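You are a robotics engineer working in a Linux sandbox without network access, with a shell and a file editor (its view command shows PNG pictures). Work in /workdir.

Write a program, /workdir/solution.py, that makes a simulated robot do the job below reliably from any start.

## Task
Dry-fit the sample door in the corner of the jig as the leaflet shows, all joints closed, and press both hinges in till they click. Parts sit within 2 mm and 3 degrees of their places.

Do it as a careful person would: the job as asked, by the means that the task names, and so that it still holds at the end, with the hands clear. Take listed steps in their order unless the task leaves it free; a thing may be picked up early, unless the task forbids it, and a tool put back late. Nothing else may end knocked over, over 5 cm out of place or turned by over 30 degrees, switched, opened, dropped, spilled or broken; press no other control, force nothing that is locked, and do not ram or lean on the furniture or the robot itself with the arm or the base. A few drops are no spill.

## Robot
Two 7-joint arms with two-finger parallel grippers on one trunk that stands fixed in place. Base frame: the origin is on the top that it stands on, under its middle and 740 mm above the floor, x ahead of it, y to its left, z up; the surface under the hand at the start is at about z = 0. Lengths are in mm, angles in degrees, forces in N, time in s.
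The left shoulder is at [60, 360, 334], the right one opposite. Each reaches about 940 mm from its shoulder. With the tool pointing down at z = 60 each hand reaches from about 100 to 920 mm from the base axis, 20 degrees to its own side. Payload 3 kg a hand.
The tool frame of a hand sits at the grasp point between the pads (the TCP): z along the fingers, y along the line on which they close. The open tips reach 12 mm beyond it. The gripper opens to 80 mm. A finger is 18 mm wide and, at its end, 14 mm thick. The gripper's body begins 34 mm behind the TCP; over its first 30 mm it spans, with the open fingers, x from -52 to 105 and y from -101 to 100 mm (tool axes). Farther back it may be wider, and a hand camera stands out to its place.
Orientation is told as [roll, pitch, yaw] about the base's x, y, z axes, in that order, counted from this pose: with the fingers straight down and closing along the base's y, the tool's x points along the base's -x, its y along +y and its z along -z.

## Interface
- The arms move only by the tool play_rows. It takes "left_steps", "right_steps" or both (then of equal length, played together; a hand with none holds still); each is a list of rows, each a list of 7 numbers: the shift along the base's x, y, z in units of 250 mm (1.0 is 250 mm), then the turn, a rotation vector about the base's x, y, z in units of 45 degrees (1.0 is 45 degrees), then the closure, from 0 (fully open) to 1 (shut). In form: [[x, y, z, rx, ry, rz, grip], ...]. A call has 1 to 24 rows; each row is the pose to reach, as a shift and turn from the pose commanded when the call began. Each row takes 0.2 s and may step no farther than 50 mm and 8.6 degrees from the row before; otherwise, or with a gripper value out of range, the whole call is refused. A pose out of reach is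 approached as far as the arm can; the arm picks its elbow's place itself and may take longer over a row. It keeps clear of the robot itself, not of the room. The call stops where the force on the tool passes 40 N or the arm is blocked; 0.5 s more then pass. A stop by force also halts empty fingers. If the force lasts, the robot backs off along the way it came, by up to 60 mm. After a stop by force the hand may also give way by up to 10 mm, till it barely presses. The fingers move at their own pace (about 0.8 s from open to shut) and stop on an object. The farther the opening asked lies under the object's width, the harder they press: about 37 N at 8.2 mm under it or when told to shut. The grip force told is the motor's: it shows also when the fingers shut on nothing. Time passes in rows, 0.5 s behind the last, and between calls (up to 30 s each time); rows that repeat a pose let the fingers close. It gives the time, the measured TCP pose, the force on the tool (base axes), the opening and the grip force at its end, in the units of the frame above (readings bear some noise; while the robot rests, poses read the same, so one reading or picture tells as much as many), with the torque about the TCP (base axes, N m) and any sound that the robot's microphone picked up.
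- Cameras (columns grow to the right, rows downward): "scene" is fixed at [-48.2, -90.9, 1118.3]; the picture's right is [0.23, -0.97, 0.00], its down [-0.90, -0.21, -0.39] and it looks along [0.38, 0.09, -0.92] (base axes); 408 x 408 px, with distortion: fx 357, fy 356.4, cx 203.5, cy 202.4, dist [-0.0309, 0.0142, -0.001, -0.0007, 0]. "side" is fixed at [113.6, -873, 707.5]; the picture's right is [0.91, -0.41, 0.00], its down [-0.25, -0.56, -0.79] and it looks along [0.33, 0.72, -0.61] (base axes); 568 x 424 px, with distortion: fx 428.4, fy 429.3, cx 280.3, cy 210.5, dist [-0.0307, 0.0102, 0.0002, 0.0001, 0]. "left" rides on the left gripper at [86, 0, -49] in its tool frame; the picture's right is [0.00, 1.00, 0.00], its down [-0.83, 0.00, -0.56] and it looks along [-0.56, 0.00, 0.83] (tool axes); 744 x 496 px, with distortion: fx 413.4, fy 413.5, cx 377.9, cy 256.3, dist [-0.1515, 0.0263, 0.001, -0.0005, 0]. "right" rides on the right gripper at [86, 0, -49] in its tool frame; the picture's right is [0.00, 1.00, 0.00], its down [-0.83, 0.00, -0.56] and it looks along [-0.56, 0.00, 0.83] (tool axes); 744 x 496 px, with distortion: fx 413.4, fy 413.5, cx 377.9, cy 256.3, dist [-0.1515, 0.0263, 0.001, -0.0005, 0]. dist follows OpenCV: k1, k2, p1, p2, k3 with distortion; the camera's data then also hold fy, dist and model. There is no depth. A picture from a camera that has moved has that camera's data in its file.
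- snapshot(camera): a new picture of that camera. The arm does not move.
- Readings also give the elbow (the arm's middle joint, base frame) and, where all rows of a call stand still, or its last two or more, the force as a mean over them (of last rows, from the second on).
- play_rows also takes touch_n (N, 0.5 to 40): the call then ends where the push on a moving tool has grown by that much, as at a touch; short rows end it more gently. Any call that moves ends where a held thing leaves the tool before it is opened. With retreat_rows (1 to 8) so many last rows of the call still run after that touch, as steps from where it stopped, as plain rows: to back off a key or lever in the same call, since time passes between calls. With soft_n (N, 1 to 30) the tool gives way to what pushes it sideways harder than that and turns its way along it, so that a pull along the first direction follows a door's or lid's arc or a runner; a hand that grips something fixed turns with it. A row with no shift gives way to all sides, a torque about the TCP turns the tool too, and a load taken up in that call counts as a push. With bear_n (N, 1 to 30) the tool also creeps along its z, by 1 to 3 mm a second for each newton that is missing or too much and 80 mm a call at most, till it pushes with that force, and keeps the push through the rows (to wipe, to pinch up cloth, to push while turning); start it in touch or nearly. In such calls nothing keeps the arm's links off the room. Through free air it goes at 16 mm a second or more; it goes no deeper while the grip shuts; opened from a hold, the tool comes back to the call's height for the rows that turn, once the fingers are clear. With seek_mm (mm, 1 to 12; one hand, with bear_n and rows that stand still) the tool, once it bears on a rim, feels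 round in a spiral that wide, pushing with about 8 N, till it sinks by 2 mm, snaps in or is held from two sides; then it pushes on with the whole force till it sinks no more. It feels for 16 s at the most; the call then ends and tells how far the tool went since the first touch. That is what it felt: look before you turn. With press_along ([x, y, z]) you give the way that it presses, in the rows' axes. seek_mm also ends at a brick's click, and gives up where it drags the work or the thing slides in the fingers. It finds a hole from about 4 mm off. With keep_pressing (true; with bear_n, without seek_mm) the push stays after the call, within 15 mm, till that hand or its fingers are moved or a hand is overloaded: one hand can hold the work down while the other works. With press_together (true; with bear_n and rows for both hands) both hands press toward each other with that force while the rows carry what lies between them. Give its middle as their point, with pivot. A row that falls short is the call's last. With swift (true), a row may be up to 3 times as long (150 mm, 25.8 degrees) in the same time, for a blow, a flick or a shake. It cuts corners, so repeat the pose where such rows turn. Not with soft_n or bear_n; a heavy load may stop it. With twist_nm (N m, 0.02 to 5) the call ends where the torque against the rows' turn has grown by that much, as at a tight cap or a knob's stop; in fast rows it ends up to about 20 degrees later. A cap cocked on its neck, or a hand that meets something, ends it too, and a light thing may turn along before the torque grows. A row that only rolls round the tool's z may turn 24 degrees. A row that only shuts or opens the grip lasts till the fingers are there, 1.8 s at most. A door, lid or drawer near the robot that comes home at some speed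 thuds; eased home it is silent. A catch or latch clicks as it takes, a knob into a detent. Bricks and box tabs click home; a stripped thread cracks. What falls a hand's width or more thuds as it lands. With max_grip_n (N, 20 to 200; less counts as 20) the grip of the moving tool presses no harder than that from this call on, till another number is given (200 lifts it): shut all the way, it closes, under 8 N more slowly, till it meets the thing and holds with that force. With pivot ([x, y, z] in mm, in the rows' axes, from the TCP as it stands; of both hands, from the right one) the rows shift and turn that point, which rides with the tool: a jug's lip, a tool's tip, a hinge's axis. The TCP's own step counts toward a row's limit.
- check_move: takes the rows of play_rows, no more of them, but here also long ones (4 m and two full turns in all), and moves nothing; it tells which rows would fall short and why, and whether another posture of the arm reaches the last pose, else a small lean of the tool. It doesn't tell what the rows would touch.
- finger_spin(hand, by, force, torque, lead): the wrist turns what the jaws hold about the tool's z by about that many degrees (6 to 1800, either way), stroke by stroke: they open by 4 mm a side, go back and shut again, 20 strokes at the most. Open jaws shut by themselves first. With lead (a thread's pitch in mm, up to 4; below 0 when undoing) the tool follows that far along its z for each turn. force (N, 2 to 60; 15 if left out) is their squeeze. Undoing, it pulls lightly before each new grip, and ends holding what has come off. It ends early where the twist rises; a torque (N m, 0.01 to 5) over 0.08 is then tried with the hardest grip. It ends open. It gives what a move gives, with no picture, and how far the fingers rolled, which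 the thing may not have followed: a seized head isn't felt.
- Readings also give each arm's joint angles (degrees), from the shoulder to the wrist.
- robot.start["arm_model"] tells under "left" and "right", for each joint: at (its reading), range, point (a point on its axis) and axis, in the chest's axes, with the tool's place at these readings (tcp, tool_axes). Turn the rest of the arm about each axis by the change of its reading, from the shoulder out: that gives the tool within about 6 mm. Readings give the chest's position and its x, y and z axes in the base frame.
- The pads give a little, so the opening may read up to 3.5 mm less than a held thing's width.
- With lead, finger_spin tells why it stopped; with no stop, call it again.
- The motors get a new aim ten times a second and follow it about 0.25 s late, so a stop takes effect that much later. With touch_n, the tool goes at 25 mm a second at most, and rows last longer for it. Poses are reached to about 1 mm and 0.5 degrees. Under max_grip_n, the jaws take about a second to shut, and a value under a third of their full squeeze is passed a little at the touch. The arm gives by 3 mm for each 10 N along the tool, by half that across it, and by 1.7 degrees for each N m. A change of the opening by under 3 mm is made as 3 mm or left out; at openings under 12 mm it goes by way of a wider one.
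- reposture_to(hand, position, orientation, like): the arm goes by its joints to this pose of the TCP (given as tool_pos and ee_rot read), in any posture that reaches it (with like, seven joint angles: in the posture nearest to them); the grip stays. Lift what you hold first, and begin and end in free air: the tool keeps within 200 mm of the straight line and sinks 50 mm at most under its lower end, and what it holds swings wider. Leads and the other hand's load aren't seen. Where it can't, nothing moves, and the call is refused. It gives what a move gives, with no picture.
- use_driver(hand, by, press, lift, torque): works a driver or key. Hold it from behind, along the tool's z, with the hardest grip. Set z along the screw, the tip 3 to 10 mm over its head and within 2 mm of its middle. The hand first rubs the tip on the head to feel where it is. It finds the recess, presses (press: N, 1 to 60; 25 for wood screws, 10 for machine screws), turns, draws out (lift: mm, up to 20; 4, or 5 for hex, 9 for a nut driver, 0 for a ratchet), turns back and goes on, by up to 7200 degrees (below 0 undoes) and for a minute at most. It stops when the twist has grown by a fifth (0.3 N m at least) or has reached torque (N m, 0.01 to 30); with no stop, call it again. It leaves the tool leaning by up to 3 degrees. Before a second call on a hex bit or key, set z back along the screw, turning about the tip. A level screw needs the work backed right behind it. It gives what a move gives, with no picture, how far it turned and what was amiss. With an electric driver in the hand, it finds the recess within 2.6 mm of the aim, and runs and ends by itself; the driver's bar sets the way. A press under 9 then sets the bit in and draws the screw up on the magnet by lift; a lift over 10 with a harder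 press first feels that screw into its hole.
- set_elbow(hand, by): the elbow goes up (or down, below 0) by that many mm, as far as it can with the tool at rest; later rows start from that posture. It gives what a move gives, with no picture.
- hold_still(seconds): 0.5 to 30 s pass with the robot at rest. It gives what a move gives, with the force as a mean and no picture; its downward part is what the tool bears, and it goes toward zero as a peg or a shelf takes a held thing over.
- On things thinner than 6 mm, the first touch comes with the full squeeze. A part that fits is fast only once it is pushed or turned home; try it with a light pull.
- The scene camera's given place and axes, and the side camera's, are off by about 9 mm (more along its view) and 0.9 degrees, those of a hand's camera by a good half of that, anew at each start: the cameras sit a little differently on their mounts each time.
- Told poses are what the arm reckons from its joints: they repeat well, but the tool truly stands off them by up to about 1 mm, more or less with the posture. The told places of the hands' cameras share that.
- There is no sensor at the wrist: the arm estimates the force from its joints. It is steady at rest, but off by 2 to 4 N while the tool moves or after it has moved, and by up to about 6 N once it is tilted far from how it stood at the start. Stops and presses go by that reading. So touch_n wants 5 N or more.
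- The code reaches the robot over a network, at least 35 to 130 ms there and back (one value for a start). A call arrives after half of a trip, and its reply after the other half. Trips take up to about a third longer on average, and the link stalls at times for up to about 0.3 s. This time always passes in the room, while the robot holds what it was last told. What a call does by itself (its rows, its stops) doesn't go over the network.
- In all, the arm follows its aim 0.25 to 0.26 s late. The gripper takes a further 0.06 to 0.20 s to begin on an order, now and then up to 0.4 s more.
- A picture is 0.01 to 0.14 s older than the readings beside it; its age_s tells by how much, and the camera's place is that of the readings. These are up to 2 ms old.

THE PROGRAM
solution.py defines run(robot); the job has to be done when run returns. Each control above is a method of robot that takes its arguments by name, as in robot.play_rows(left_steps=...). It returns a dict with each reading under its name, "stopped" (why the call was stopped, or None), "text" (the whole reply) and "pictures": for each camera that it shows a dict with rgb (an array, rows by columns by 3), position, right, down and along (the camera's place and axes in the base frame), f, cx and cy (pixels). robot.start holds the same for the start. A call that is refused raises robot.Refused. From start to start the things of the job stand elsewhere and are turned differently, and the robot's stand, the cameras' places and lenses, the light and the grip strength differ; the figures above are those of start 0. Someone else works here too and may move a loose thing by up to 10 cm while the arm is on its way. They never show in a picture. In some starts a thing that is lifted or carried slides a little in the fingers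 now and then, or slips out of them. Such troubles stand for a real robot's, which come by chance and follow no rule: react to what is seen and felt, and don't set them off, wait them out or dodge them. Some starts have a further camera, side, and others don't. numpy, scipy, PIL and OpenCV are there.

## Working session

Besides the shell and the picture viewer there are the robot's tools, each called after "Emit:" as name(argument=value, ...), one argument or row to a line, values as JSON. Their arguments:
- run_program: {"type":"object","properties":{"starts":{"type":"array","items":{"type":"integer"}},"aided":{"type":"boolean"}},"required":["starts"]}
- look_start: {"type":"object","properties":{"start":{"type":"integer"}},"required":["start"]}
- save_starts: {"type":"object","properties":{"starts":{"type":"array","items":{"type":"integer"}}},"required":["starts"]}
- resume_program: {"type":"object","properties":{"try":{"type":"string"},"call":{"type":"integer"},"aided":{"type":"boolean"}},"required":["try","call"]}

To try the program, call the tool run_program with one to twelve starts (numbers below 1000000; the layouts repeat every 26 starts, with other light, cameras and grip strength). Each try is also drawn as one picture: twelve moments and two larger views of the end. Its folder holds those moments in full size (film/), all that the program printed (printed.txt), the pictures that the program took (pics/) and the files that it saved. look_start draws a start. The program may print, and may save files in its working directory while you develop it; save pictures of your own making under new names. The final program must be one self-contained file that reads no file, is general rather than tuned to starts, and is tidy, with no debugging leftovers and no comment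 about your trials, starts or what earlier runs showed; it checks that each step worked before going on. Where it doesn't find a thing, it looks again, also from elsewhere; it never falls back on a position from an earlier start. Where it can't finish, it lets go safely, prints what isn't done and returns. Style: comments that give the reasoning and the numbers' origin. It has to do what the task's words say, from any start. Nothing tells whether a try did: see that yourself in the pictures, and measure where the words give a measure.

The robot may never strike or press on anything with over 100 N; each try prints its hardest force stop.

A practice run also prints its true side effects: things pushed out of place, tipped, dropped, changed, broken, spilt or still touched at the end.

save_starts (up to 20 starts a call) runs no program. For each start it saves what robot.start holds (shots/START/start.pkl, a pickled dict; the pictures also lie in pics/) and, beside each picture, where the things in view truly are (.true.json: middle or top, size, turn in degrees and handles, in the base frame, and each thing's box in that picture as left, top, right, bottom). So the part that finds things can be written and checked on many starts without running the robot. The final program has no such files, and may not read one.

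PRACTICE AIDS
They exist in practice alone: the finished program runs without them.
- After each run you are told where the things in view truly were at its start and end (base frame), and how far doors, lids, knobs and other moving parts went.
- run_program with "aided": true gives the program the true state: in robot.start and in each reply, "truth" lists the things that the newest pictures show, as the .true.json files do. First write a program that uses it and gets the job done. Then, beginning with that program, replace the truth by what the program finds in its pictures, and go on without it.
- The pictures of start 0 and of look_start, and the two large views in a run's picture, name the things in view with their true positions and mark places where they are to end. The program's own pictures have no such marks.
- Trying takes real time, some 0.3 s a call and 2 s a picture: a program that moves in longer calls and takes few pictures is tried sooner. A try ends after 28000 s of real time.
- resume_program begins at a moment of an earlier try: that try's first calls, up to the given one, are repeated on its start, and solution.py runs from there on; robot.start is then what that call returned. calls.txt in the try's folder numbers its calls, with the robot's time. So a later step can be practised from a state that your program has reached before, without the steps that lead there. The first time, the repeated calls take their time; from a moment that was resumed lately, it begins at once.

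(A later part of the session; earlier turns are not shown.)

```bash
cd /workdir; cat dev/p5_job.py
```

```text
# ---------------------------------------------------------------------------------------------
# The job
# ---------------------------------------------------------------------------------------------

HOVER = 75.0                # above a grip: the camera then sees a board's sides and one end
CARRY_FLOOR = DOOR_TOP + 14                 # what is carried stays above this
TOUCH = 9.0                 # N; safely over the 2 to 6 N by which the force reading drifts
HARDEST_PRESS = 32.0        # N; a push fit needs up to 25 N, and the robot stops itself at 40 N
ATTEMPTS = 12               # looks and actions allowed for one part
ROUNDS = 36                 # looks at the whole door; eleven do if nothing goes wrong
NEAR, NEAR_ENOUGH = 0.8, 1.4                # mm aimed for and mm accepted, of the 2 mm allowed
PANEL_MIDDLE = vec(128.5, 152.5, PANEL_TOP)


class Step:
    """One part of the leaflet's sequence. `place` is its pose in the finished door. It is laid
    down at the offset `way[0]` from there and slid along the further offsets. An offset below zero
    lies beyond a stop: the arm gives 1.5 mm for 10 N, so the joint is closed with about 10 N."""

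    def __init__(self, name, kind, x, y, yaw, way):
        self.name, self.kind, self.way = name, kind, np.array(way, float)
        self.place = Pose.flat(x, y, PANEL_TOP if kind is SLAT else DOOR_TOP, yaw)

    def at(self, offset):
        return self.place.shifted((*offset, 0))

    def error(self, pose):
        """Offset (x, y, z) of a pose from the place, and its turn in degrees."""
        return pose.p - self.place.p, wrap(pose.yaw - self.place.yaw, 180 if self.kind is SLAT else 360)

    def off(self, pose, limit):
        """Whether a pose is off by over `limit` along x and along y. Where a fence or a groove's
        bottom stops the part, a little beyond is the camera's error. A slat that stands a little
        proud is left to the second rail."""
        offset, yaw = self.error(pose)
        stopped = (self.way[-1] < 0) | (self.kind is SLAT)
        off = (offset[:2] > (limit, 2.5 if self.kind is SLAT else limit)) | (offset[:2] < np.where(stopped, -2, -limit))
        off[0] |= abs(yaw) > limit or abs(offset[2]) > 1.5
        return off

    def under_way(self, pose):
        """Whether a part lies where it can be slid home from."""
        offset, yaw = self.error(pose)
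        return ((offset[:2] > -3).all() and (offset[:2] < self.way[0] + 12).all()
                and abs(offset[2]) < 2.5 and abs(yaw) < 8)


# The door is 257 by 305 mm, with the 40 mm slats centred in it. The grooves are a good millimetre
# deeper than the slats need, so the slats and the second rail are set by measure and not against a
# stop. Slats are laid a finger's thickness apart; the last one must still touch the battens.
STEPS = ([Step("bored stile", BORED_STILE, 28.5, 152.5, 90, [(4.5, 14), (1, 4), (-1.5, -1.5)]),
          Step("first rail", RAIL, 128.5, 28.5, 180, [(23, 12), (14, -0.3), (-1.5, -1.2)])]
         + [Step(f"slat {k + 1}", SLAT, 68.2 + 40 * k, 152.4, 90, [(gap, 20), (gap, 0)])
            for k, gap in enumerate((27, 23, 23, 19.5))]
         + [Step("second rail", RAIL, 128.5, 276.5, 0, [(23, 25), (13, 17), (0.4, 17), (0.4, 0), (-1.2, 0)]),
            Step("plain stile", PLAIN_STILE, 228.5, 152.5, -90, [(29, 12), (16, -0.3), (-2, -1.2)])])


def above(pose, height=HOVER):
    return pose.shifted(UP * height)


def pinch(x, depth, yaw, pitch):
    """A grip across a board, in the board's frame, with the tips `depth` under its top face."""
    lowest = TIP * math.cos(math.radians(pitch)) + FINGER_WIDTH / 2 * abs(math.sin(math.radians(pitch)))
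    return Pose((x, 0, lowest - depth), tool_axes(yaw, pitch))


def floor_under(hinge):
    return min(hinge(np.c_[body.outline, np.full(len(body.outline), z)])[:, 2].min()
               for body in HINGE_BODIES for z in (body.bottom, body.top))


def arm_way(hinge):
    """The heading in which a lying hinge's arm points."""
    return math.degrees(math.atan2(hinge.R[1, 2], hinge.R[0, 2]))


def lying_grip(hinge, along, heading, pitch, lowest):
    """A grip on a lying hinge's arm, `along` mm from the flange, in the hinge's frame. The heading
    counts from the way the arm points; the TCP stays `lowest` above the floor."""
    point = hinge((0, ARM_MIDDLE, along))
    point[2] = max(point[2], floor_under(hinge) + lowest)
    return hinge.inverse() * Pose(point, tool_axes(arm_way(hinge) + heading, pitch))


def tilted_grip(hinge):
    """The hand leans over the arm's tip by 47 degrees: its body then just clears the floor."""
    return lying_grip(hinge, ARM_TOP - 13, 0, 47, 18)


def wing_grip(hinge, side, heading, pitch):
    """A grip on a lying hinge from a dowel's end to the flange's face, clear of the cup. The
    hand's long side then lies along the hinge, which suits one that lies close by the leaflet."""
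    point = hinge((28.5 * side, -3, -3.3))
    point[2] = floor_under(hinge) + 15 + abs(pitch) / 12
    return hinge.inverse() * Pose(point, tool_axes(arm_way(hinge) + heading, pitch))


def upright_grip(heading, pitch):
    """From above. At the heading 90 the camera sees the flange and, past it, the bores."""
    return Pose((0, ARM_MIDDLE, ARM_TOP - 13), tool_axes(heading, pitch))


class Joiner(Shop):
    """Puts the door together. Each part is looked at, the action that its state calls for is
    done, and it is looked at again, until it lies in its place."""

    def __init__(self, robot):
        super().__init__(robot)
        self.held = None                    # the thing in the busy hand, and the grip on it
        self.closed = False                 # whether the last look showed every joint closed

    @property
    def boards(self):
        return [thing for thing in self.fitted if thing.kind is not HINGE]

    # -- gripping -----------------------------------------------------------------------------

    def finger_room(self, thing, tool, width):
        """How far each finger may open beyond `width` and still be as far off the neighbours."""
        others = [other for other in self.loose + self.fitted if other is not thing]
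        for spare in (4, 3, 2.2, 1.6):
            points = tool([(x, side * (width / 2 + y), TIP) for side in (1, -1) for x in (-9, 0, 9)
                           for y in np.linspace(2, FINGER_THICK + 2 * spare, 4)])
            if all(body.distance(points).min() > 0 for body in others + JIG_BODIES):
                return spare
        return 1.5

    def grip_option(self, thing, grip, width, penalty, goal, askew=0):
        """An option for `choose`: gripping a thing across `width` and bringing it to the pose
        `goal`. Jaws that come `askew` turn the thing to themselves as they shut."""
        tool = Pose(thing.pose(grip.p), turn(2, askew) @ thing.pose.R @ grip.R)
        span = width
        if thing.kind is HINGE:
            span = 16 + (width + 24 * abs(math.sin(math.radians(askew)))) / math.cos(math.radians(askew))
        spare = self.finger_room(thing, tool, span)
        return (penalty + (4 - spare) ** 2, [[above(pose), pose] for pose in (tool, goal * grip)],
                thing.pose.inverse() * tool, grip, width, span + 2 * spare)

    def close_on(self, arm, thing, tool, width, opening):
        """Come down to a grip with the jaws at `opening`, shut them and check the width held. The
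        thing may have been moved meanwhile, so the tips feel their way from above its top."""
        arm.closure = 1 - opening / FULL_GAP
        top = max(DOOR_TOP, thing.pose(thing.kind.corners)[:, 2].max())
        arm.go(above(tool, max(20, top + 5 + TIP - tool.p[2])), settle=1)
        if arm.move(tool, 10, touch_n=TOUCH):
            raise Trouble("the fingers met something on their way down")
        arm.set_gap(0)
        if not width - 6 < arm.gap < width + 2:
            raise Trouble("the grip missed")

    def take(self, thing, options):
        """Grip a thing in the best of some ways, after a last look from just above it. Returns
        the arm, the grip and where the hand is to bring it."""
        arm, (_, (poses, (_, put)), approach, grip, width, opening) = self.choose(options)
        self.use(arm)
        arm.travel(poses)
        arm.set_gap(FULL_GAP)
        if not self.measure(thing, [self.snap(arm)], slack=np.inf):
            raise Trouble(f"the {thing.kind.name} is not where it was")
        self.close_on(arm, thing, thing.pose * approach, width, opening)
        return arm, grip, put

    def carry(self, arm, thing, grip, put):
        """Lift what the hand grips and bring it over `put`. It may swivel between the pads, so it
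        is taken to reach as far as it would with 10 degrees either way."""
        outline = grip.inverse()(thing.kind.outline)
        arm.load, self.held = np.vstack([outline @ turn(1, swivel) for swivel in (-10, 10)]), (thing, grip)
        start, end = (above(pose, max(40, CARRY_FLOOR + 4 - pose(arm.load)[:, 2].min())) for pose in (arm.aim, put))
        arm.go(start, 12)
        arm.travel([end, put, above(put)], CARRY_FLOOR)
        if arm.gap < 5:
            raise Trouble(f"the {thing.kind.name} has slipped out")

    def set_down(self, arm, put, press):
        """Lower what is held till it lies. It may have slid down in the fingers by some mm."""
        arm.go(above(put, 20), 12)
        if not arm.move(above(put, 6), 4, touch_n=TOUCH):
            arm.move(above(put, -press), 1.5, touch_n=TOUCH)
        if arm.pose.p[2] > put.p[2] + 8:
            raise Trouble("something is in the way where a part is to be set down")

    def let_go(self, arm, spare):
        arm.load, self.held = NO_LOAD, None
        arm.set_gap(min(FULL_GAP, arm.gap + 1 + 2 * spare))
        arm.go(above(arm.aim, 12), 12)
        arm.go(above(arm.aim, HOVER - 12), 35)

    def recover(self):
        """After a setback: put down what is still held, right where it is, and rise clear."""
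        self.setbacks += 1
        arm = self.busy
        if self.held:
            thing, grip = self.held
            if arm.gap > 5 and arm.force[2] < TOUCH:
                lowest = (arm.pose * grip.inverse())(thing.kind.corners)[:, 2].min()
                arm.move(above(arm.aim, -lowest - 3), 3, touch_n=TOUCH)
            thing.pose = arm.pose * grip.inverse()
            arm.load, self.held = NO_LOAD, None
        if arm.closure > 0.99 and arm.gap > 2:
            arm.set_gap(min(FULL_GAP, arm.gap + 6))
        arm.move(above(arm.aim, max(5, 130 - arm.aim.p[2])), 20)

    # -- boards -------------------------------------------------------------------------------

    def lay(self, thing, step):
        """Carry a board to the jig. The frame's parts are held by their top 8 mm, so that the
        fingers clear fence and battens. A slat goes on into the rail's groove before it is let
        go, since the last one would tip off the battens' ends."""
        kind, options = thing.kind, []
        for x, yaw, pitch in itertools.product((0, -15, 15, -30, 30, -45, 45), (0, 180), (0, 12, -10, 24)):
            # Near a slat's middle the fingers go down between the battens, elsewhere they may not.
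            depth = 8 if kind is not SLAT else 8.5 if abs(x) <= 15 else 5
            penalty = abs(pitch) / 5 + (x / 25) ** 2 + 3 * (depth < 8)
            for flip in (0, 180) if kind is SLAT else (0,):
                options.append(self.grip_option(thing, pinch(x, depth, yaw, pitch), kind.width, penalty,
                                                step.at(step.way[0]) * Pose.flat(0, 0, 0, flip)))
        arm, grip, put = self.take(thing, options)
        self.carry(arm, thing, grip, put)
        self.set_down(arm, put, 0.5)
        if kind is SLAT:
            arm.move(arm.aim.shifted((*(step.way[1] - step.way[0]), 0)), 3, touch_n=TOUCH)
        laid = arm.pose * grip.inverse()
        thing.pose = Pose.flat(*laid.p[:2], step.place.p[2], laid.yaw)
        self.let_go(arm, 1.5 if kind is SLAT else 2.2)

    def slide(self, thing, step, trim, afresh=False):
        """Slide a part of the frame home, held by its top 4.6 mm: the fingers pass over the slats.
        A joint that has jammed is first drawn open, and closed `afresh`."""
        offset = step.error(thing.pose)[0][:2]
        options = [self.grip_option(thing, pinch(x, 4.6, yaw, pitch), thing.kind.width,
                                    abs(pitch) / 3 + (x / 15) ** 2, step.place)
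                   for x, yaw, pitch in itertools.product((0, -20, 20), (0, 180), (0, 12))]
        arm, (_, (poses, _), _, grip, width, opening) = self.choose(options)
        self.use(arm)
        arm.travel(poses)
        self.close_on(arm, thing, thing.pose * grip, width, opening)
        for stop in step.way[-2:0:-1] if afresh else ():
            offset = np.maximum(offset, stop)
            arm.move(step.at(offset) * grip, 3, touch_n=20)
        for stop in step.way[1:-1]:
            if (offset > stop + 1).any():
                offset = np.minimum(offset, stop)
                arm.move(step.at(offset + trim) * grip, 4, touch_n=20)
        arm.move(step.at(step.way[-1] + trim) * grip, 3, settle=2, touch_n=20)
        thing.pose = step.at(np.maximum(0, (arm.pose * grip.inverse()).p - step.place.p)[:2])
        self.let_go(arm, 2.2)

    def push(self, thing, step, axis, trim):
        """Push a slat or stile toward the back fence (axis 0) or the side fence (axis 1) with the
        fingers' edges. Along its side they are spread, which squares it. At a slat's end they are
        shut, and keep 7 mm off its middle: the first slat lies partly under the stile's lip."""
        offset, yaw = step.error(thing.pose)
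        back = np.eye(3)[axis]
        half = (thing.kind.width, thing.kind.length)[axis] / 2 + FINGER_WIDTH / 2
        end = step.place.p + back * (half + trim[axis]) + ((offset[0] + 7) * axis, 0, 0)
        end[2] = BATTEN_TOP - 1.5 + TIP
        run = back * (offset[axis] + 6 + 0.8 * abs(yaw))
        options = []
        for heading in (180 + 90 * axis, 90 * axis):
            tool = Pose(end, tool_axes(heading))
            options.append((float(heading < 180), [[above(tool.shifted(run)), tool.shifted(run), tool, above(tool)]]))
        arm, (_, (poses,)) = self.choose(options)
        _, start, tool, _ = poses
        self.use(arm)
        arm.travel(poses)
        arm.closure = 1 - (50, 0)[axis] / FULL_GAP
        arm.go(above(start, 22), settle=2)
        if arm.move(start, 10, touch_n=TOUCH):
            raise Trouble("the fingers met something on their way down")
        arm.move(tool, 3, settle=1, touch_n=15)
        offset[axis] = max(0, (arm.pose.p - end) @ back)
        thing.pose = step.at(offset[:2])
        arm.go(arm.aim.shifted(back * 4))
        arm.go(above(arm.aim), 35)

    def fit_board(self, thing, step):
        trim, aimed, nudges = np.zeros(2), np.zeros(2, bool), 0
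        for _ in range(ATTEMPTS):
            try:
                self.observe(thing)
                offset = step.error(thing.pose)[0][:2]
                off = step.off(thing.pose, NEAR if nudges < 3 else NEAR_ENOUGH)
                if not off.any():
                    return
                # What is left after a slide or push is the arm's own error; the next one allows for it.
                trim -= 0.7 * offset * (aimed & off & (np.abs(offset) < 2.5))
                jammed = (aimed & (offset > 2.5)).any()
                aimed[:] = False
                if not step.under_way(thing.pose):
                    self.lay(thing, step)
                    continue
                if step.kind is SLAT:
                    axis = int(offset[1] > 2.5)
                    self.push(thing, step, axis, trim)
                    aimed[axis] = True
                else:
                    self.slide(thing, step, trim, jammed)
                    aimed[:] = True
                    thing.groove_known &= not jammed
                nudges += 1
            except Trouble:
                self.recover()
        raise Trouble(f"the {step.name} could not be fitted")

    def take_out(self, thing, step):
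        """Undo a step: draw the part out the way it went in, and put it back where it was found."""
        options = [self.grip_option(thing, pinch(0, 4.6, yaw, pitch), thing.kind.width, pitch / 3,
                                    thing.home * Pose.flat(0, 0, 0, flip))
                   for yaw, flip, pitch in itertools.product((0, 180), (0, 180), (0, 12, 24))]
        arm, grip, put = self.take(thing, options)
        offset = step.error(thing.pose)[0][:2]
        for stop in step.way[::-1]:
            arm.move(arm.aim.shifted((*np.maximum(0, stop - offset), 0)), 3, touch_n=20)
            offset = np.maximum(offset, stop)
        self.fitted.remove(thing)
        self.loose.append(thing)
        self.carry(arm, thing, grip, put)
        self.set_down(arm, put, 0.5)
        thing.pose = put * grip.inverse()
        self.let_go(arm, 2.2)

    def review(self):
        """Look at the door so far. If a part has been knocked out of it, those that came later are
        taken out too, so that the work can go on from there in the leaflet's order."""
        view = self.look_down(DOOR_CORNERS, 300)
        self.anchor(view)
        for k, (thing, step) in enumerate(zip(self.boards, STEPS)):
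            fit = Fit(step.kind.shape, step.place, [view], (5, 5, 0, 0, 0, 2), self.covers(thing))
            if fit.hits.sum() > 0.55 * fit.shown.sum() - 3:
                thing.pose = fit.pose
                continue
            self.search(thing)
            if np.abs(step.error(thing.pose)[0]).max() > 12 or not step.under_way(thing.pose):
                for later in list(zip(self.boards, STEPS))[:k:-1]:
                    self.take_out(*later)
                self.fitted.remove(thing)
                self.loose.append(thing)
                return

    def open_joint(self, limit):
        """The part of a finished frame to bear on if a joint has opened by over `limit`, as (thing,
        step), or None. The stiles hold the rails lengthways, and the frame holds the slats."""
        if len(self.boards) < len(STEPS):
            return None
        frame = [(thing, step) for thing, step in zip(self.boards, STEPS) if step.kind is not SLAT]
        off = [step.off(thing.pose, limit) & (step.kind is not RAIL, True) for thing, step in frame]
        # The plain stile drives all the others before it to the back fence.
        return frame[next((k for k in range(3) if off[k][1]), 3)] if np.any(off) else None

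    def close_up(self, thing, step):
        if step.kind is BORED_STILE:        # its hinges leave no room for a grip
            self.push(thing, step, 1, vec(0, -1.2))
        else:
            self.slide(thing, step, np.zeros(2))

    # -- hinges -------------------------------------------------------------------------------

    def staging_options(self, thing):
        hinge, options = thing.pose, []
        if hinge.R[2, 2] > 0.9:
            place = Pose(PANEL_MIDDLE + UP * CUP_DEPTH, turn(2, 90))
            return [self.grip_option(thing, upright_grip(heading, pitch), ARM_WIDTH, abs(pitch) / 10, place)
                    for heading, pitch in itertools.product(range(0, 360, 90), (0, 15, -15, 30))]
        for way in (90, -90):
            place = Pose(PANEL_MIDDLE + (0, -0.6 * way, hinge.p[2] - floor_under(hinge)),
                         turn(2, way - arm_way(hinge)) @ hinge.R)
            tilted = place * tilted_grip(place)
            later = min(arm.cost([above(tilted), tilted]) for arm in self.arms)
            for heading, askew, pitch in itertools.product((0, 180), (0, -15, 15, -30, 30, -42, 42), (0, 20, -10, 35, 47)):
                grip = lying_grip(hinge, 44 + abs(askew) / 6, heading, pitch, 15 + abs(pitch) / 14)
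                options.append(self.grip_option(thing, grip, ARM_WIDTH, later + abs(askew) / 6 + abs(pitch) / 10,
                                                place, askew))
            for side, heading, pitch in itertools.product((1, -1), (90, 270), (0, 20)):
                options.append(self.grip_option(thing, wing_grip(hinge, side, heading, pitch), 15,
                                                later + 4 + pitch / 5, place))
        return options

    def stage(self, thing):
        """Bring a hinge from wherever it is to the middle of the door's panel. There is room there
        for the next grip, which there may not be beside the leaflet."""
        arm, grip, put = self.take(thing, self.staging_options(thing))
        self.carry(arm, thing, grip, put)
        self.set_down(arm, put, 1.5)
        thing.pose = put * grip.inverse()
        self.let_go(arm, 12)

    def stand_up(self, thing):
        """Turn a staged hinge upright and stand it on a rail. The hand ends leaning the other
        way by 60 degrees, camera down, so the camera has to hang beyond the door's edge."""
        side, options = np.sign(thing.pose.R[2, 1]), []
        for x, (y, yaw), askew in itertools.product((150, 110), ((280, 0), (25, 180)), (0, -25, 25)):
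            stand = Pose.flat(x, y, DOOR_TOP + CUP_DEPTH, yaw + askew + 90 - 90 * side)
            options.append(self.grip_option(thing, tilted_grip(thing.pose), ARM_WIDTH, abs(askew) / 12, stand))
        arm, grip, put = self.take(thing, options)
        self.carry(arm, thing, grip, put)
        self.set_down(arm, put, 1)
        thing.pose = put * grip.inverse()
        self.let_go(arm, 14)

    def line_up(self, arm, grip, seat):
        """Where the hand has to be for the held hinge to sit in its bores, from one picture that
        shows both. The hinge may have slid or swivelled between the pads."""
        view = self.snap(arm)
        held = max((Fit(HINGE_SHAPE, arm.pose * Pose((x, 0, z), np.eye(3)) * grip.inverse(), [view],
                        (5, 1, 5, 0.5, 3, 0.5), reaches=(14, 8, 5, 3), axes=arm.pose.R)
                    for x, z in itertools.product((0, -3, 3), (0, 5, 10))), key=lambda fit: fit.share)
        bores = Fit(BORES, seat, [view], (3, 3, 0, 0, 0, 1), [(held.pose, body) for body in HINGE_BODIES])
        if held.share < 0.58 or bores.share < 0.7:
            raise Trouble("the hinge and its bores are not clearly seen")
        return bores.pose * held.pose.inverse() * arm.pose

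    def insert(self, arm, put):
        """Lower a hinge into its bores. They are 0.7 mm wider than it is, so where it meets their
        rim it is tried that far to each side; feeling round under load would drag the door."""
        for aside in ((0, 0), (0.7, 0), (-0.7, 0), (0, 0.7), (0, -0.7)):
            over = put.shifted((*aside, CUP_DEPTH + 2.5))
            arm.go(over, 6, settle=1)
            arm.go(over.shifted((over.p - arm.pose.p) * (1, 1, 0)), settle=1)
            arm.move(above(arm.aim, -CUP_DEPTH), 1.5, touch_n=TOUCH)
            if arm.pose.p[2] < put.p[2] + 6:
                return
        raise Trouble("the hinge does not enter its bores")

    def press_in(self, thing, seat):
        """Take an upright hinge from above, put it into its bores unless it is there already, and
        bear on it about 4 N harder at a time. True once it has clicked."""
        options = [self.grip_option(thing, upright_grip(90, pitch), ARM_WIDTH, abs(pitch) / 2, seat)
                   for pitch in (0, -10, 10, 20)]
        arm, grip, put = self.take(thing, options)
        arm.clicked = False
        if np.linalg.norm(thing.pose.p - seat.p) > 6:
            self.carry(arm, thing, grip, put)
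            arm.go(above(put, 28), 12)
            self.insert(arm, self.line_up(arm, grip, seat))
        thing.pose = seat
        for _ in range(20):
            if arm.clicked or arm.force[2] > HARDEST_PRESS or arm.move(above(arm.aim, -2), settle=1):
                break
        arm.move(arm.pose, 3, settle=1)     # unwinds the arm, which would else flick the door
        self.let_go(arm, 8)
        return arm.clicked

    def fit_hinge(self, thing, seat):
        self.mark_hinges(but=thing)
        for _ in range(ATTEMPTS):
            try:
                self.observe(thing)
                hinge = thing.pose
                try:
                    if hinge.R[2, 2] > 0.9:
                        if self.press_in(thing, seat):
                            return
                    elif abs(hinge.R[1, 2]) > 0.85 and np.abs(hinge((0, 0, 55)) - PANEL_MIDDLE)[:2].max() < 25:
                        self.stand_up(thing)
                    else:
                        self.stage(thing)
                except OutOfReach:
                    self.setbacks += 1
                    self.stage(thing)
            except Trouble:
                self.recover()
        raise Trouble("a hinge could not be pressed in")

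    # -- the whole ----------------------------------------------------------------------------

    def next_loose(self, kind):
        """The next part of a kind. Boards are taken from the far side, so that those close to a
        shoulder have room round them in their turn; hinges from the side away from the leaflet."""
        for height in (380, 300, 440, None):
            things = [thing for thing in self.loose if thing.kind is kind]
            if things:
                self.setbacks = 0
                return min(things, key=lambda thing: -thing.pose((0, 0, 30))[1] if kind is HINGE else thing.pose.p[0])
            if height:
                self.survey(height)
        raise Trouble(f"no {kind.name} is to be seen")

    def fit_next(self):
        count = len(self.boards)
        thing = self.next_loose(STEPS[count].kind if count < len(STEPS) else HINGE)
        if thing.kind is HINGE:
            self.fit_hinge(thing, self.boards[0].pose * SEATS[len(self.fitted) - count])
        else:
            self.fit_board(thing, STEPS[count])
        self.loose.remove(thing)
        self.fitted.append(thing)
        self.mark_hinges()

    def build(self):
        """Look at the door and do the first thing that it lacks, until it lacks nothing. A gap
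        that will not close is given up by and by, so that it does not hold up the hinges."""
        self.get_ready()
        closings = troubles = 0
        for _ in range(ROUNDS):
            try:
                if self.fitted:
                    self.review()
                joint = self.open_joint(min(1 + 0.15 * closings, 1.8))
                if joint and closings < 8:
                    closings += 1
                    self.close_up(*joint)
                elif len(self.fitted) < sum(NEEDED.values()):
                    self.fit_next()
                else:
                    self.closed = not joint
                    return
            except Trouble:
                troubles += 1
                if troubles > 4:
                    raise
                self.recover()

    def stand_back(self):
        """Put down whatever is held, and take the hand away from the work."""
        if self.busy:
            self.recover()
            self.park(self.busy)


def run(robot):
    joiner = Joiner(robot)
    for part in (joiner.build, joiner.stand_back):
        try:
            part()
        except Trouble as trouble:
            print(f"Stopped: {trouble}.")
    boards = len(joiner.boards)
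    to_do = [step.name for step in STEPS[boards:]] + ["first hinge", "second hinge"][len(joiner.fitted) - boards:]
    to_do += [] if joiner.closed else ["a last look that shows all joints closed"]
    print("Not done: " + ", ".join(to_do) if to_do else "The door is closed and both hinges have clicked in.")
```

```bash
cd /workdir; cat dev/p2_vision.py dev/p3_things.py; cat dev/dbg.py; cat dev/sum.sh
```

```text
# ---------------------------------------------------------------------------------------------
# Seeing: known shapes are matched to the edges in the pictures
# ---------------------------------------------------------------------------------------------

CAMERA_AT = vec(86, 0, -49)                 # the hand camera's nominal place in tool axes
CAMERA_AXES = turn(1, -34.2) @ turn(2, 90)  # and its right, down and line of sight
BLUE, RED, ANY = 0, 1, 2                    # what an edge shows in: paint, bare wood, metal


def corners(low, high):
    return np.array(list(itertools.product(*zip(low, high))), float)


class View:
    """One picture. `mount` is the camera's true seat relative to its told one (mm, degrees, in
    camera axes); all pictures of a camera share that array, so calibrating corrects them all."""

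    def __init__(self, picture, arm=None):
        u, _, vt = np.linalg.svd(np.c_[picture["right"], picture["down"], picture["along"]])
        self.told, self.mount, self.arm = Pose(picture["position"], u @ vt), np.zeros(6), arm
        if arm:
            self.told, self.mount = arm.frame.inverse() * self.told, arm.mount
        self.focal = vec(picture["f"], picture.get("fy", picture["f"]))
        self.centre = vec(picture["cx"], picture["cy"])
        self.dist = np.array(picture.get("dist", np.zeros(5)), float)
        self.rgb = cv2.GaussianBlur(np.asarray(picture["rgb"], np.float32), (0, 0), 0.7)
        self.clear = np.zeros(self.rgb.shape[:2], np.uint8)
        self.clear[6:-6, 6:-6] = 1
        for side in (-1, 1) if arm else ():
            # The fingers stand in a hand camera's picture; they flare out towards their roots.
            inner = arm.gap / 2 - 3
            box = np.vstack([corners((-12, inner, -8), (12, inner + 21, TIP + 3)),
                             corners((-12, inner, -28), (12, inner + 31, -20))]) * (1, side, 1)
            hull = cv2.convexHull(self.project(arm.pose(box)).round().astype(np.int32))
            cv2.fillConvexPoly(self.clear, hull, 0)

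    @property
    def camera(self):
        seat = Rotation.from_rotvec(self.mount[3:], degrees=True).as_matrix()
        return self.told * Pose(self.mount[:3], seat)

    def project(self, points):
        camera = self.camera
        local = (points - camera.p) @ camera.R
        x, y = np.moveaxis(local[..., :2] / np.maximum(local[..., 2:], 1), -1, 0)
        r2 = np.minimum(x * x + y * y, 3.0)  # the lens model holds only inside the picture
        k1, k2, p1, p2, k3 = self.dist
        gain = 1 + r2 * (k1 + r2 * (k2 + r2 * k3))
        return np.stack([x * gain + 2 * p1 * x * y + p2 * (r2 + 2 * x * x),
                         y * gain + 2 * p2 * x * y + p1 * (r2 + 2 * y * y)], -1) * self.focal + self.centre

    def sees(self, pixels):
        col = np.clip(pixels[..., 0], 0, self.clear.shape[1] - 1).astype(int)
        row = np.clip(pixels[..., 1], 0, self.clear.shape[0] - 1).astype(int)
        return self.clear[row, col] > 0

    def colours(self, pixels):
        flat = pixels.reshape(-1, 2)[:, ::-1].T
        values = [map_coordinates(self.rgb[..., c], flat, order=1, mode="nearest") for c in range(3)]
        return np.stack(values, -1).reshape(pixels.shape[:-1] + (3,))

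    def warmth(self, points):
        """Log of red over blue at some points: near 0 on the grey paint, 0.5 and more on wood."""
        colours = self.colours(self.project(points)) + 4
        return np.log(colours[..., 0] / colours[..., 2])

    def find_edges(self, points, along, outward, kind, reach):
        """For model points, the nearest marked edge within `reach` pixels across the model's own.
        Paint and wood must be brighter inside; bare metal mirrors anything, so any step counts.
        Returns the edges' pixels, their normals and whether one was found."""
        pixels = self.project(points)
        tangent = self.project(points + along * 0.5) - pixels
        tangent /= np.linalg.norm(tangent, axis=1, keepdims=True) + 1e-9
        normal = tangent[:, ::-1] * (1, -1)
        normal *= np.sign(((self.project(points + outward * 0.5) - pixels) * normal).sum(1) + 1e-9)[:, None]
        offsets = np.arange(-reach - 1.5, reach + 1.51, 0.5)
        line = pixels[:, None] + normal[:, None] * offsets[:, None]
        profile = sum(self.colours(line + tangent[:, None] * s) for s in (-1.5, 0, 1.5)) / 3
        step = profile[:, :-4] - profile[:, 4:]
        step = np.linalg.norm(step, axis=-1) / 1.7 if kind == ANY else step[..., 2 if kind == BLUE else 0]
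        offsets = offsets[2:-2]
        peak = (step[:, 1:-1] >= step[:, :-2]) & (step[:, 1:-1] >= step[:, 2:])
        # On metal the nearest fair step is the likeliest; on paint the top face's is the strongest.
        worth = np.maximum(step[:, 1:-1], 0) ** (0.5 if kind == ANY else 1)
        worth = worth * peak * np.exp(-0.5 * (offsets[1:-1] / reach) ** 2)
        row, best = np.arange(len(points)), worth.argmax(1) + 1
        before, at, after = step[row, best - 1], step[row, best], step[row, best + 1]
        fine = np.clip(0.5 * (before - after) / (before - 2 * at + after - 1e-6), -1, 1)
        found = (worth.max(1) > 0) & (at > 3 + 0.035 * profile[row, best + 2].mean(-1))
        return pixels + normal * (offsets[best] + 0.5 * fine)[:, None], normal, found


class Prism:
    """A convex outline (anticlockwise in x, y) drawn from one height to another."""

    def __init__(self, outline, bottom, top):
        self.outline, self.bottom, self.top = np.array(outline, float), bottom, top
        run = np.roll(self.outline, -1, 0) - self.outline
        self.sides = np.c_[run[:, 1], -run[:, 0], 0 * run[:, 0]] / np.linalg.norm(run, axis=1)[:, None]
        self.normals = np.vstack([self.sides, UP, -UP])
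        self.offsets = np.r_[(self.sides[:, :2] * self.outline).sum(1), top, -bottom]

    @staticmethod
    def box(x0, x1, y0, y1, bottom, top):
        return Prism([(x0, y0), (x1, y0), (x1, y1), (x0, y1)], bottom, top)

    @staticmethod
    def round(x, y, radius, bottom, top, sides=24):
        angle = np.arange(sides) * 2 * math.pi / sides
        return Prism(np.c_[x + radius * np.cos(angle), y + radius * np.sin(angle)], bottom, top)

    def distance(self, points):
        return (points @ self.normals.T - self.offsets).max(-1)

    def hides(self, points, eye, grow):
        """Whether the lines from `points` to `eye` pass through this body, grown by `grow`."""
        start = points @ self.normals.T - self.offsets - grow
        slope = (eye - points) @ self.normals.T
        cross = -start / np.where(np.abs(slope) < 1e-9, 1e-9, slope)
        enter = np.where(slope < 0, cross, 0).max(1)
        return np.maximum(enter, 0) < np.minimum(np.where(slope >= 0, cross, 1).min(1), 1)

    def edges(self, spacing, rims="tb", uprights=False, sides=None, inward=False):
        """Sample rows: point, direction, the two faces' normals."""
        rows = []
        for i in range(len(self.outline)) if sides is None else sides:
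            a, b = self.outline[i], self.outline[(i + 1) % len(self.outline)]
            side = -self.sides[i] if inward else self.sides[i]
            lines = [(np.r_[a, z], np.r_[b, z], face) for rim, z, face in
                     (("t", self.top, UP), ("b", self.bottom, -UP)) if rim in rims]
            if uprights:
                lines.append((np.r_[a, self.bottom], np.r_[a, self.top], self.sides[i - 1]))
            for start, end, face in lines:
                length = np.linalg.norm(end - start)
                count = max(1, round(length / spacing), 4 if length > 14 else 0)
                for share in (np.arange(count) + 1) / (count + 1):
                    rows.append(np.r_[start + share * (end - start), (end - start) / length, side, face])
        return np.array(rows)


class Shape:
    """A thing's bodies and the groups of edges by which it is recognised. The groups named in
    `dark` are darker inside than outside."""

    def __init__(self, kind, bodies, edges, outline_only=False, dark=()):
        self.kind, self.bodies, self.outline_only = kind, bodies, outline_only
        table = np.vstack(edges)
        self.points, self.along, self.face, self.other_face = (table[:, i:i + 3] for i in (0, 3, 6, 9))
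        self.group = np.concatenate([np.full(len(e), i) for i, e in enumerate(edges)])
        self.to_dark = self.face * np.where(np.isin(self.group, dark), -1, 1)[:, None]

    def shown(self, eye):
        """Which samples can be seen from `eye` (in the thing's own frame)."""
        sight = eye - self.points
        first, second = (sight * self.face).sum(1) > 0, (sight * self.other_face).sum(1) > 0
        shown = first != second if self.outline_only else first | second
        for body in self.bodies:
            shown[shown] = ~body.hides(self.points[shown], eye, -0.15)
        return shown

    def samples(self, pose, view, covers=()):
        """Numbers of the samples that a view shows; `covers` are (pose, body) of things in the way.
        An edge that touches one of them counts as hidden too, as a closed joint shows no step."""
        eye = view.camera.p
        shown = self.shown(pose.inverse()(eye)) & view.sees(view.project(pose(self.points)))
        for place, body in covers:
            back = place.inverse()
            shown[shown] = ~body.hides(back(pose(self.points[shown])), back(eye), 1.5)
        return np.flatnonzero(shown)


ON_TABLE = (20, 20, 0, 0, 0, 10)            # how far a fit may shift (mm) and turn (degrees)


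class Fit:
    """The pose at which a shape's edges best meet those in some views.

    `share` is the part of the shown edge samples that lie on an edge, `worst` the same for the
    poorest group. `slack` is how many mm the thing could be off along its worst-seen direction for
    a pixel's error, so it is large if, say, neither end of a board was seen. With `mount`, the
    camera's seat is fitted too."""

    def __init__(self, shape, pose, views, free=ON_TABLE, covers=(), reaches=(9, 5, 3, 2, 2),
                 axes=np.eye(3), mount=None, kind=None):
        free = np.r_[free, (15, 15, 25, 2, 2, 2) if mount is not None else ()]
        loose = np.flatnonzero(free)

        def placed(values):
            change = np.zeros(len(free))
            change[loose] = values
            if mount is not None:
                mount[:] = change[6:]
            spin = Rotation.from_rotvec(axes @ change[3:6], degrees=True).as_matrix()
            return Pose(pose.p + axes @ change[:3], spin @ pose.R)

        def misses(values):
            at = placed(values)
            gaps = [((view.project(at(shape.points[k])) - pixels) * normal).sum(1)[found]
                    for view, k, pixels, normal, found in matches]
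            return np.concatenate(gaps + [values / free[loose]])

        values = np.r_[np.zeros(6), mount if mount is not None else ()][loose]
        for reach in reaches:
            at, matches = placed(values), []
            for view in views:
                k = shape.samples(at, view, covers)
                if len(k):
                    matches.append((view, k, *view.find_edges(
                        at(shape.points[k]), shape.along[k] @ at.R.T, shape.to_dark[k] @ at.R.T,
                        shape.kind if kind is None else kind, reach)))
            result = least_squares(misses, values, loss="cauchy", f_scale=reach / 4, max_nfev=15)
            values = result.x
        self.pose = placed(values)
        # A sample lies on an edge if it is within a pixel of it, or at close range within 0.4 mm.
        near = [np.full(found.sum(), max(1, 0.4 * view.focal[0] / np.linalg.norm(view.camera.p - pose.p)))
                for view, _, _, _, found in matches]
        good = np.abs(result.fun[:-len(loose)]) < np.concatenate(near + [[]])
        self.shown, self.hits = np.zeros((2, len(shape.points)))
        for _, k, _, _, _ in matches:
            self.shown[k] += 1
        if matches:
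            np.add.at(self.hits, np.concatenate([k[found] for _, k, _, _, found in matches]), good)
        self.share = self.hits.sum() / max(self.shown.sum(), 20)
        shown, hits = np.bincount(shape.group, self.shown), np.bincount(shape.group, self.hits)
        self.worst = min(hits[shown > 5] / shown[shown > 5], default=0.0)
        shifts = result.jac[:-len(loose)][good][:, loose < 3]
        self.slack = math.sqrt(4 / max(np.linalg.eigvalsh(shifts.T @ shifts)[0], 1e-3))


class Plan:
    """Edges seen from above: pictures are laid onto level planes and their gradients averaged, so
    that an edge adds up on the plane of its own height. Shapes are then slid over these planes."""

    def __init__(self, views, low, high, cell):
        self.views, self.cell = views, cell
        self.grid = np.stack(np.meshgrid(*(np.arange(a, b, cell) for a, b in zip(low, high)),
                                         indexing="ij"), -1)
        self.layers, self.channels = {}, {}

    def layer(self, kind, height):
        if (kind, height) not in self.layers:
            points = np.dstack([self.grid, np.full(self.grid.shape[:2], height)])
            parts = []
            for view in self.views:
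                pixels = view.project(points).astype(np.float32)
                sight = view.camera.p - points
                weight = view.sees(pixels) * (sight[..., 2] / (sight ** 2).sum(-1) * 400) ** 4
                logs = np.log(cv2.remap(view.rgb, pixels, None, cv2.INTER_LINEAR) + 12)
                # Grey paint stands out from wood by being bluer as well as brighter.
                level = logs @ np.float32([(-0.55, 0, 1), (0.6, 0, 0), (0.3, 0.3, 0.3)][kind])
                level = cv2.GaussianBlur(level, (0, 0), 0.9)
                slope = np.dstack(np.gradient(level))
                slope /= np.linalg.norm(slope, axis=-1, keepdims=True) + 0.025
                parts.append((slope, weight.astype(np.float32)))
            total = sum(weight for _, weight in parts) + 1e-3
            self.layers[kind, height] = [slope * (weight / total)[..., None] for slope, weight in parts]
        return self.layers[kind, height]

    def channel(self, kind, height, sector, pad):
        """How strongly there is an edge that faces one of 24 directions."""
        key = kind, height, sector % (12 if kind == ANY else 24), pad
        if key not in self.channels:
            normal = np.float32([math.cos(sector * math.pi / 12), math.sin(sector * math.pi / 12)])
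            slopes = self.layer(kind, height)
            if kind == ANY:
                across = np.float32([-normal[1], normal[0]])
                value = sum(np.abs(s @ normal) - 0.8 * np.abs(s @ across) for s in slopes)
            else:
                value = -sum(slopes) @ normal
            self.channels[key] = np.pad(value, pad)
        return self.channels[key]

    def search(self, shape, rest, yaws, count):
        """The `count` best places, as (score, pose), for a shape that lies as `rest` does. Every
        group of edges has to show: else a rail would match anywhere along a stile."""
        k, normals = np.arange(len(shape.points)), shape.to_dark @ rest.R.T
        if shape.kind == ANY:
            k = k[shape.shown(rest.inverse()(vec(3, 2, 900))) & (np.abs(shape.along @ rest.R[2]) < 0.8)]
            normals = np.cross(shape.along[k] @ rest.R.T, UP)
        points = rest(shape.points[k])
        facing = np.degrees(np.arctan2(normals[:, 1], normals[:, 0]))
        heights = np.round(points[:, 2] / 6.2) * 6.2
        pad = int(np.linalg.norm(points[:, :2], axis=1).max() / self.cell) + 2
        groups = [np.flatnonzero(shape.group[k] == g) for g in np.unique(shape.group[k])]
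        groups = [members[::math.ceil(len(members) / 24)] for members in groups]
        rows, cols = self.grid.shape[:2]
        best, best_yaw = np.full((rows, cols), -1, np.float32), np.zeros((rows, cols))
        for yaw in yaws:
            steps = np.round((points @ turn(2, yaw).T)[:, :2] / self.cell).astype(int) + pad
            sums = np.zeros((len(groups), rows, cols), np.float32)
            for total, members in zip(sums, groups):
                for i in members:
                    channel = self.channel(shape.kind, heights[i], round((facing[i] + yaw) / 15), pad)
                    total += channel[steps[i, 0]:steps[i, 0] + rows, steps[i, 1]:steps[i, 1] + cols]
                total /= len(members)
            score = 0.65 * sums.mean(0) + 0.35 * sums.min(0)
            better = score > best
            best[better], best_yaw[better] = score[better], yaw
        found = []
        for _ in range(count):
            at = np.unravel_index(best.argmax(), best.shape)
            found.append((float(best[at]), Pose.flat(*self.grid[at], 0, best_yaw[at]) * rest))
            best[np.linalg.norm(self.grid - self.grid[at], axis=-1) < 25] = -1
        return found


# ---------------------------------------------------------------------------------------------
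# The things. All sizes were measured in calibrated hand-camera pictures.
# ---------------------------------------------------------------------------------------------

# The jig's frame has its origin on the table under the inner corner; x runs along the side
# fence (toward the robot), y along the back fence (to the right).
JIG_TOP, BATTEN_TOP, FENCE_TOP = 12.0, 18.6, 22.0
JIG_BODIES = [Prism.box(66, 192, 87, 103, JIG_TOP, BATTEN_TOP),
              Prism.box(66, 192, 202, 218, JIG_TOP, BATTEN_TOP),
              Prism.box(-22, 0, -22, 335, 0, FENCE_TOP), Prism.box(0, 284, -22, 0, 0, FENCE_TOP),
              Prism.box(0, 284, 0, 335, 0, JIG_TOP)]
# Only edges that stand against what lies behind them are used; the board is darker than the table.
JIG = Shape(RED, JIG_BODIES, [
    JIG_BODIES[0].edges(8, "t"), JIG_BODIES[1].edges(8, "t"),
    JIG_BODIES[2].edges(10, "t", sides=(1,)), JIG_BODIES[3].edges(10, "t", sides=(2,)),
    JIG_BODIES[4].edges(12, "t", sides=(1, 2))], outline_only=True, dark=(4,))

# The leaflet is an A3 card that leans back behind the jig: x along its foot, y up its face.
LEAFLET_BODY = Prism.box(-210, 210, 0, 297, -1, 0)
LEAFLET = Shape(BLUE, [], [LEAFLET_BODY.edges(10, "t", sides=(side,)) for side in (0, 1, 3)])
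LEAFLET_SLOPE = 63.0


class Kind:
    """A kind of part: its shape, its bounding box and the ways it may rest on a level face."""

    def __init__(self, name, shape, low, high, rests, laid_out_on=0.0):
        self.name, self.shape, self.rests, self.laid_out_on = name, shape, rests, laid_out_on
        self.low, self.high = vec(*low), vec(*high)
        self.length, self.width, self.thick = self.high - self.low
        self.middle, self.corners = (self.low + self.high) / 2, corners(low, high)
        self.outline = np.vstack([self.middle + (self.corners - self.middle) * (share, 1, 1) for share in (1, 0.5)])
        self.body = Prism.box(low[0], high[0], low[1], high[1], low[2], high[2])


def board(name, length, width, thick, laid_out_on=0.0):
    """A board's frame lies in the middle of its top face, x along it, its groove toward -y."""
    body = Prism.box(-length / 2, length / 2, -width / 2, width / 2, -thick, 0)
    shape = Shape(BLUE, [body], [body.edges(4, "t", sides=(side,)) for side in range(4)])
    return Kind(name, shape, (-length / 2, -width / 2, -thick), (length / 2, width / 2, 0),
                [Pose.flat(0, 0, thick, 0)], laid_out_on)


BORED_STILE, PLAIN_STILE = board("bored stile", 305, 57, 19), board("plain stile", 305, 57, 19)
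RAIL = board("rail", 143, 57, 19)           # without its tenons, which add 9 mm at each end
SLAT = board("slat", 209, 39.5, 6, laid_out_on=12)
DOOR_TOP, PANEL_TOP = JIG_TOP + RAIL.thick, BATTEN_TOP + SLAT.thick

# A hinge's frame: origin under the flange on the cup's axis, z up its arm, dowels toward -y.
CUP_DEPTH, ARM_WIDTH, ARM_MIDDLE, ARM_TOP = 11.5, 17.4, 11.7, 71.7
HINGE_BODIES = [
    Prism([(-7.8, 4.6), (7.8, 4.6), (8.7, 5.5), (8.7, 18), (7.8, 18.9), (-7.8, 18.9), (-8.7, 18),
           (-8.7, 5.5)], 14.7, ARM_TOP),
    Prism([(-31.8, -14.2), (31.8, -14.2), (31.8, 3.3), (16.3, 18), (-16.3, 18), (-31.8, 3.3)], 1.5, 2.7),
    Prism.round(0, 0, 17.4, -9.8, 1.7), Prism.round(-24, -6, 4, -9.3, 1.7, 12),
    Prism.round(24, -6, 4, -9.3, 1.7, 12), Prism.box(-6.9, 6.9, 3.1, 13.2, 2.7, 14.7),
    Prism.round(0, 0, 14, -CUP_DEPTH, -9.8, 8)]     # arm, flange, cup, dowels, link, the cup's taper


def marking(patch, face):
    """The rim of a flat patch that lies on the x, y plane of the frame `face`."""
    rows = patch.edges(2.5, "t")
    return np.c_[face(rows[:, :3]), rows[:, 3:6] @ face.R.T, rows[:, 9:] @ face.R.T, 0 * rows[:, :3]]


# Besides its outline, a hinge shows a dark pocket in its flange and two dark spots on its arm.
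HINGE_SHAPE = Shape(ANY, HINGE_BODIES, [
    np.vstack([HINGE_BODIES[0].edges(4, "tb", sides=(0, 2, 4, 6)), HINGE_BODIES[0].edges(4, "", True)]),
    np.vstack([HINGE_BODIES[1].edges(4), HINGE_BODIES[5].edges(3, "", True)]),
    np.vstack([body.edges(3.5, "b", True) for body in HINGE_BODIES[2:5]]),
    np.vstack([marking(Prism.box(-10.65, 10.65, -12.2, 13.8, 0, 0), Pose.flat(0, 0, 2.7, 0))]
              + [marking(Prism.round(0, z, 3.8, 0, 0, 10), Pose((0, 4.6, 0), turn(0, 90))) for z in (32.6, 55.3)])],
    outline_only=True)
# It rests on the cup's rim and the arm's tip, stands on the cup, or lies on the arm's back.
HINGE = Kind("hinge", HINGE_SHAPE, (-32, -17.4, -CUP_DEPTH), (32, 19, ARM_TOP),
             [Pose((0, 0, z), turn(0, tilt)) for z, tilt in ((17.5, 107.5), (CUP_DEPTH, 0), (18.9, -90))])

# The bores of one hinge, in the frame of the hinge that sits in them.
BORES = Shape(BLUE, [], [Prism.round(x, y, radius, -12, 0, sides).edges(9, "t", inward=True) for x, y, radius, sides
                         in ((0, 0, 17.75, 48), (-24, -6, 4.35, 12), (24, -6, 4.35, 12))])
SEATS = [Pose((x, 6, 0), np.eye(3)) for x in (-90, 90)]     # on the bored stile

import pickle, time
np.set_printoptions(suppress=True,precision=1,linewidth=170)
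CNT=[0]
_print=print;_log=open('log.txt','w')
def print(*a):
    _print(*a,file=_log,flush=True)
    if str(a[0]).startswith(('Not done','The door is','Stopped')): _print(*a)
def T(a): return 't%.0f'%a.reply['time']
def P(p): return '%s y%.1f t%.1f'%(p.p.round(1),p.yaw,math.degrees(math.acos(min(1,p.R[2,2]))))
def show(a,tag=''):
    o=a.reply;n=a.name
    print(' ',tag,n[0],T(a),'aim',a.aim.p.round(1),'d',(a.pose.p-a.aim.p).round(1),'F',a.force.round(1),'gap',a.gap,'J',a.joints.round().astype(int).tolist(),(o['stopped'] or '')[:75],'')
def wrapm(cls,name,after):
    old=getattr(cls,name)
    def new(self,*a,**k):
        r=old(self,*a,**k);after(self,r,*a,**k);return r
    setattr(cls,name,new)
def _snap(self,arm):
    pic=self.robot.snapshot(camera=arm.name)['pictures'][arm.name];v=View(pic,arm);CNT[0]+=1;v.n=CNT[0]
    pickle.dump(dict(pic=pic,name=arm.name,frame=(arm.frame.p,arm.frame.R),mount=arm.mount.copy(),pose=(arm.pose.p,arm.pose.R),gap=arm.gap,
      things=[(t.kind.name,t.pose.p,t.pose.R,t in self.fitted) for t in self.loose+self.fitted]),open('v%03d.pkl'%v.n,'wb'))
    return v
Shop.snap=_snap
def _fit(self,r,shape,pose,views,*a,**k):
    import sys
    who=sys._getframe(2).f_code.co_name
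    if who=='<genexpr>' and self.share<.75 or who in('sightings',) or who=='anchor' and self.shown.sum()==0 or who=='calibrate' and len(views)<7 or who=='anchor' and (self.share>.6 or self.shown.sum()<20) or who=='measure' and self.share>(.62 if shape.kind==ANY else .85) and self.worst>.5 or who=='review' and self.hits.sum()>=.8*self.shown.sum(): return
    print('  fit',who,[getattr(v,'n',0) for v in views],P(self.pose),'moved',(self.pose.p-pose.p).round(1),'s%.2f w%.2f k%.2f'%(self.share,self.worst,self.slack),views[0].mount.round(2).tolist() if k.get('mount') is not None else '')
wrapm(Fit,'__init__',_fit)
_T=Trouble.__init__
def _tr(self,*a):
    _T(self,*a);print('  TROUBLE',*a)
Trouble.__init__=_tr
def _mv(self,r,goal,*a,**k):
    if r or np.abs(self.force).max()>12: show(self,'move')
    if r and 'as much as was asked' not in r: print('   TEXT',r,'|',' / '.join(l for l in self.reply['text'].split('\n') if not l.startswith(('left_','right_','chest','time'))))
wrapm(Arm,'move',_mv)
wrapm(Arm,'set_gap',lambda self,r,gap,**k:show(self,'gap%g'%gap) if gap==0 and 1<self.gap<30 else None)
wrapm(Shop,'survey',lambda self,r,*a:[print(' found',t.kind.name,P(t.pose)) for t in self.loose])
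wrapm(Shop,'find_groove',lambda self,r,t:print(' groove',t.kind.name,P(t.pose),t.groove_known))
def _obs(self,r,t):
    k=len(self.boards)
    if t.kind is HINGE: print(T(self.busy),'hinge',P(t.pose))
    else:
        o,y=STEPS[k].error(t.pose);print(T(self.busy),STEPS[k].name,'offset',o.round(2).tolist(),'yaw %.2f'%y,P(t.pose)[-5:])
wrapm(Shop,'observe',_obs)
wrapm(Joiner,'review',lambda self,r:print(T(self.busy),'REVIEW',' '.join('(%.1f %.1f %.1f)'%(*s.error(t.pose)[0][:2],s.error(t.pose)[1]) for t,s in zip(self.boards,STEPS))))
wrapm(Shop,'shows_groove',lambda self,r,t,side:r is None and print('  side not seen',side))
wrapm(Joiner,'insert',lambda self,r,arm,put:show(arm,'inserted %s'%(arm.pose.p-put.p).round(1)))
wrapm(Joiner,'line_up',lambda self,r,arm,grip,seat:print('  lineup',(r.p-seat(grip.p)).round(1),P(r)))
wrapm(Arm,'read',lambda self,r,reply:reply.get('heard') and print('  HEARD',reply['heard'],T(self),self.force.round(1)))
for _n in ('lay','slide','push','stage','stand_up','press_in','search','take_out'):
    def _w(old,n):
        def new(self,*a,**k):
            print(' >',n,*[x for x in a[2:] if not isinstance(x,Pose)]);return old(self,*a,**k)
        return new
    setattr(Joiner,_n,_w(getattr(Joiner,_n),_n))
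#!/bin/bash
# usage: sum.sh RUN : one block per start with its setbacks
for d in /workdir/runs/$(printf %03d $1)_*; do echo "== $(basename $d) $(tail -1 $d/log.txt | cut -c1-60) | acts: $(grep '^ >' $d/log.txt | awk '{print $2}' | sort | uniq -c | awk '{printf "%s %s ",$2,$1}')"; grep -n "TROUBLE" $d/log.txt | cut -c1-110 | head -${2:-8}; grep REVIEW $d/log.txt | tail -1; done
```

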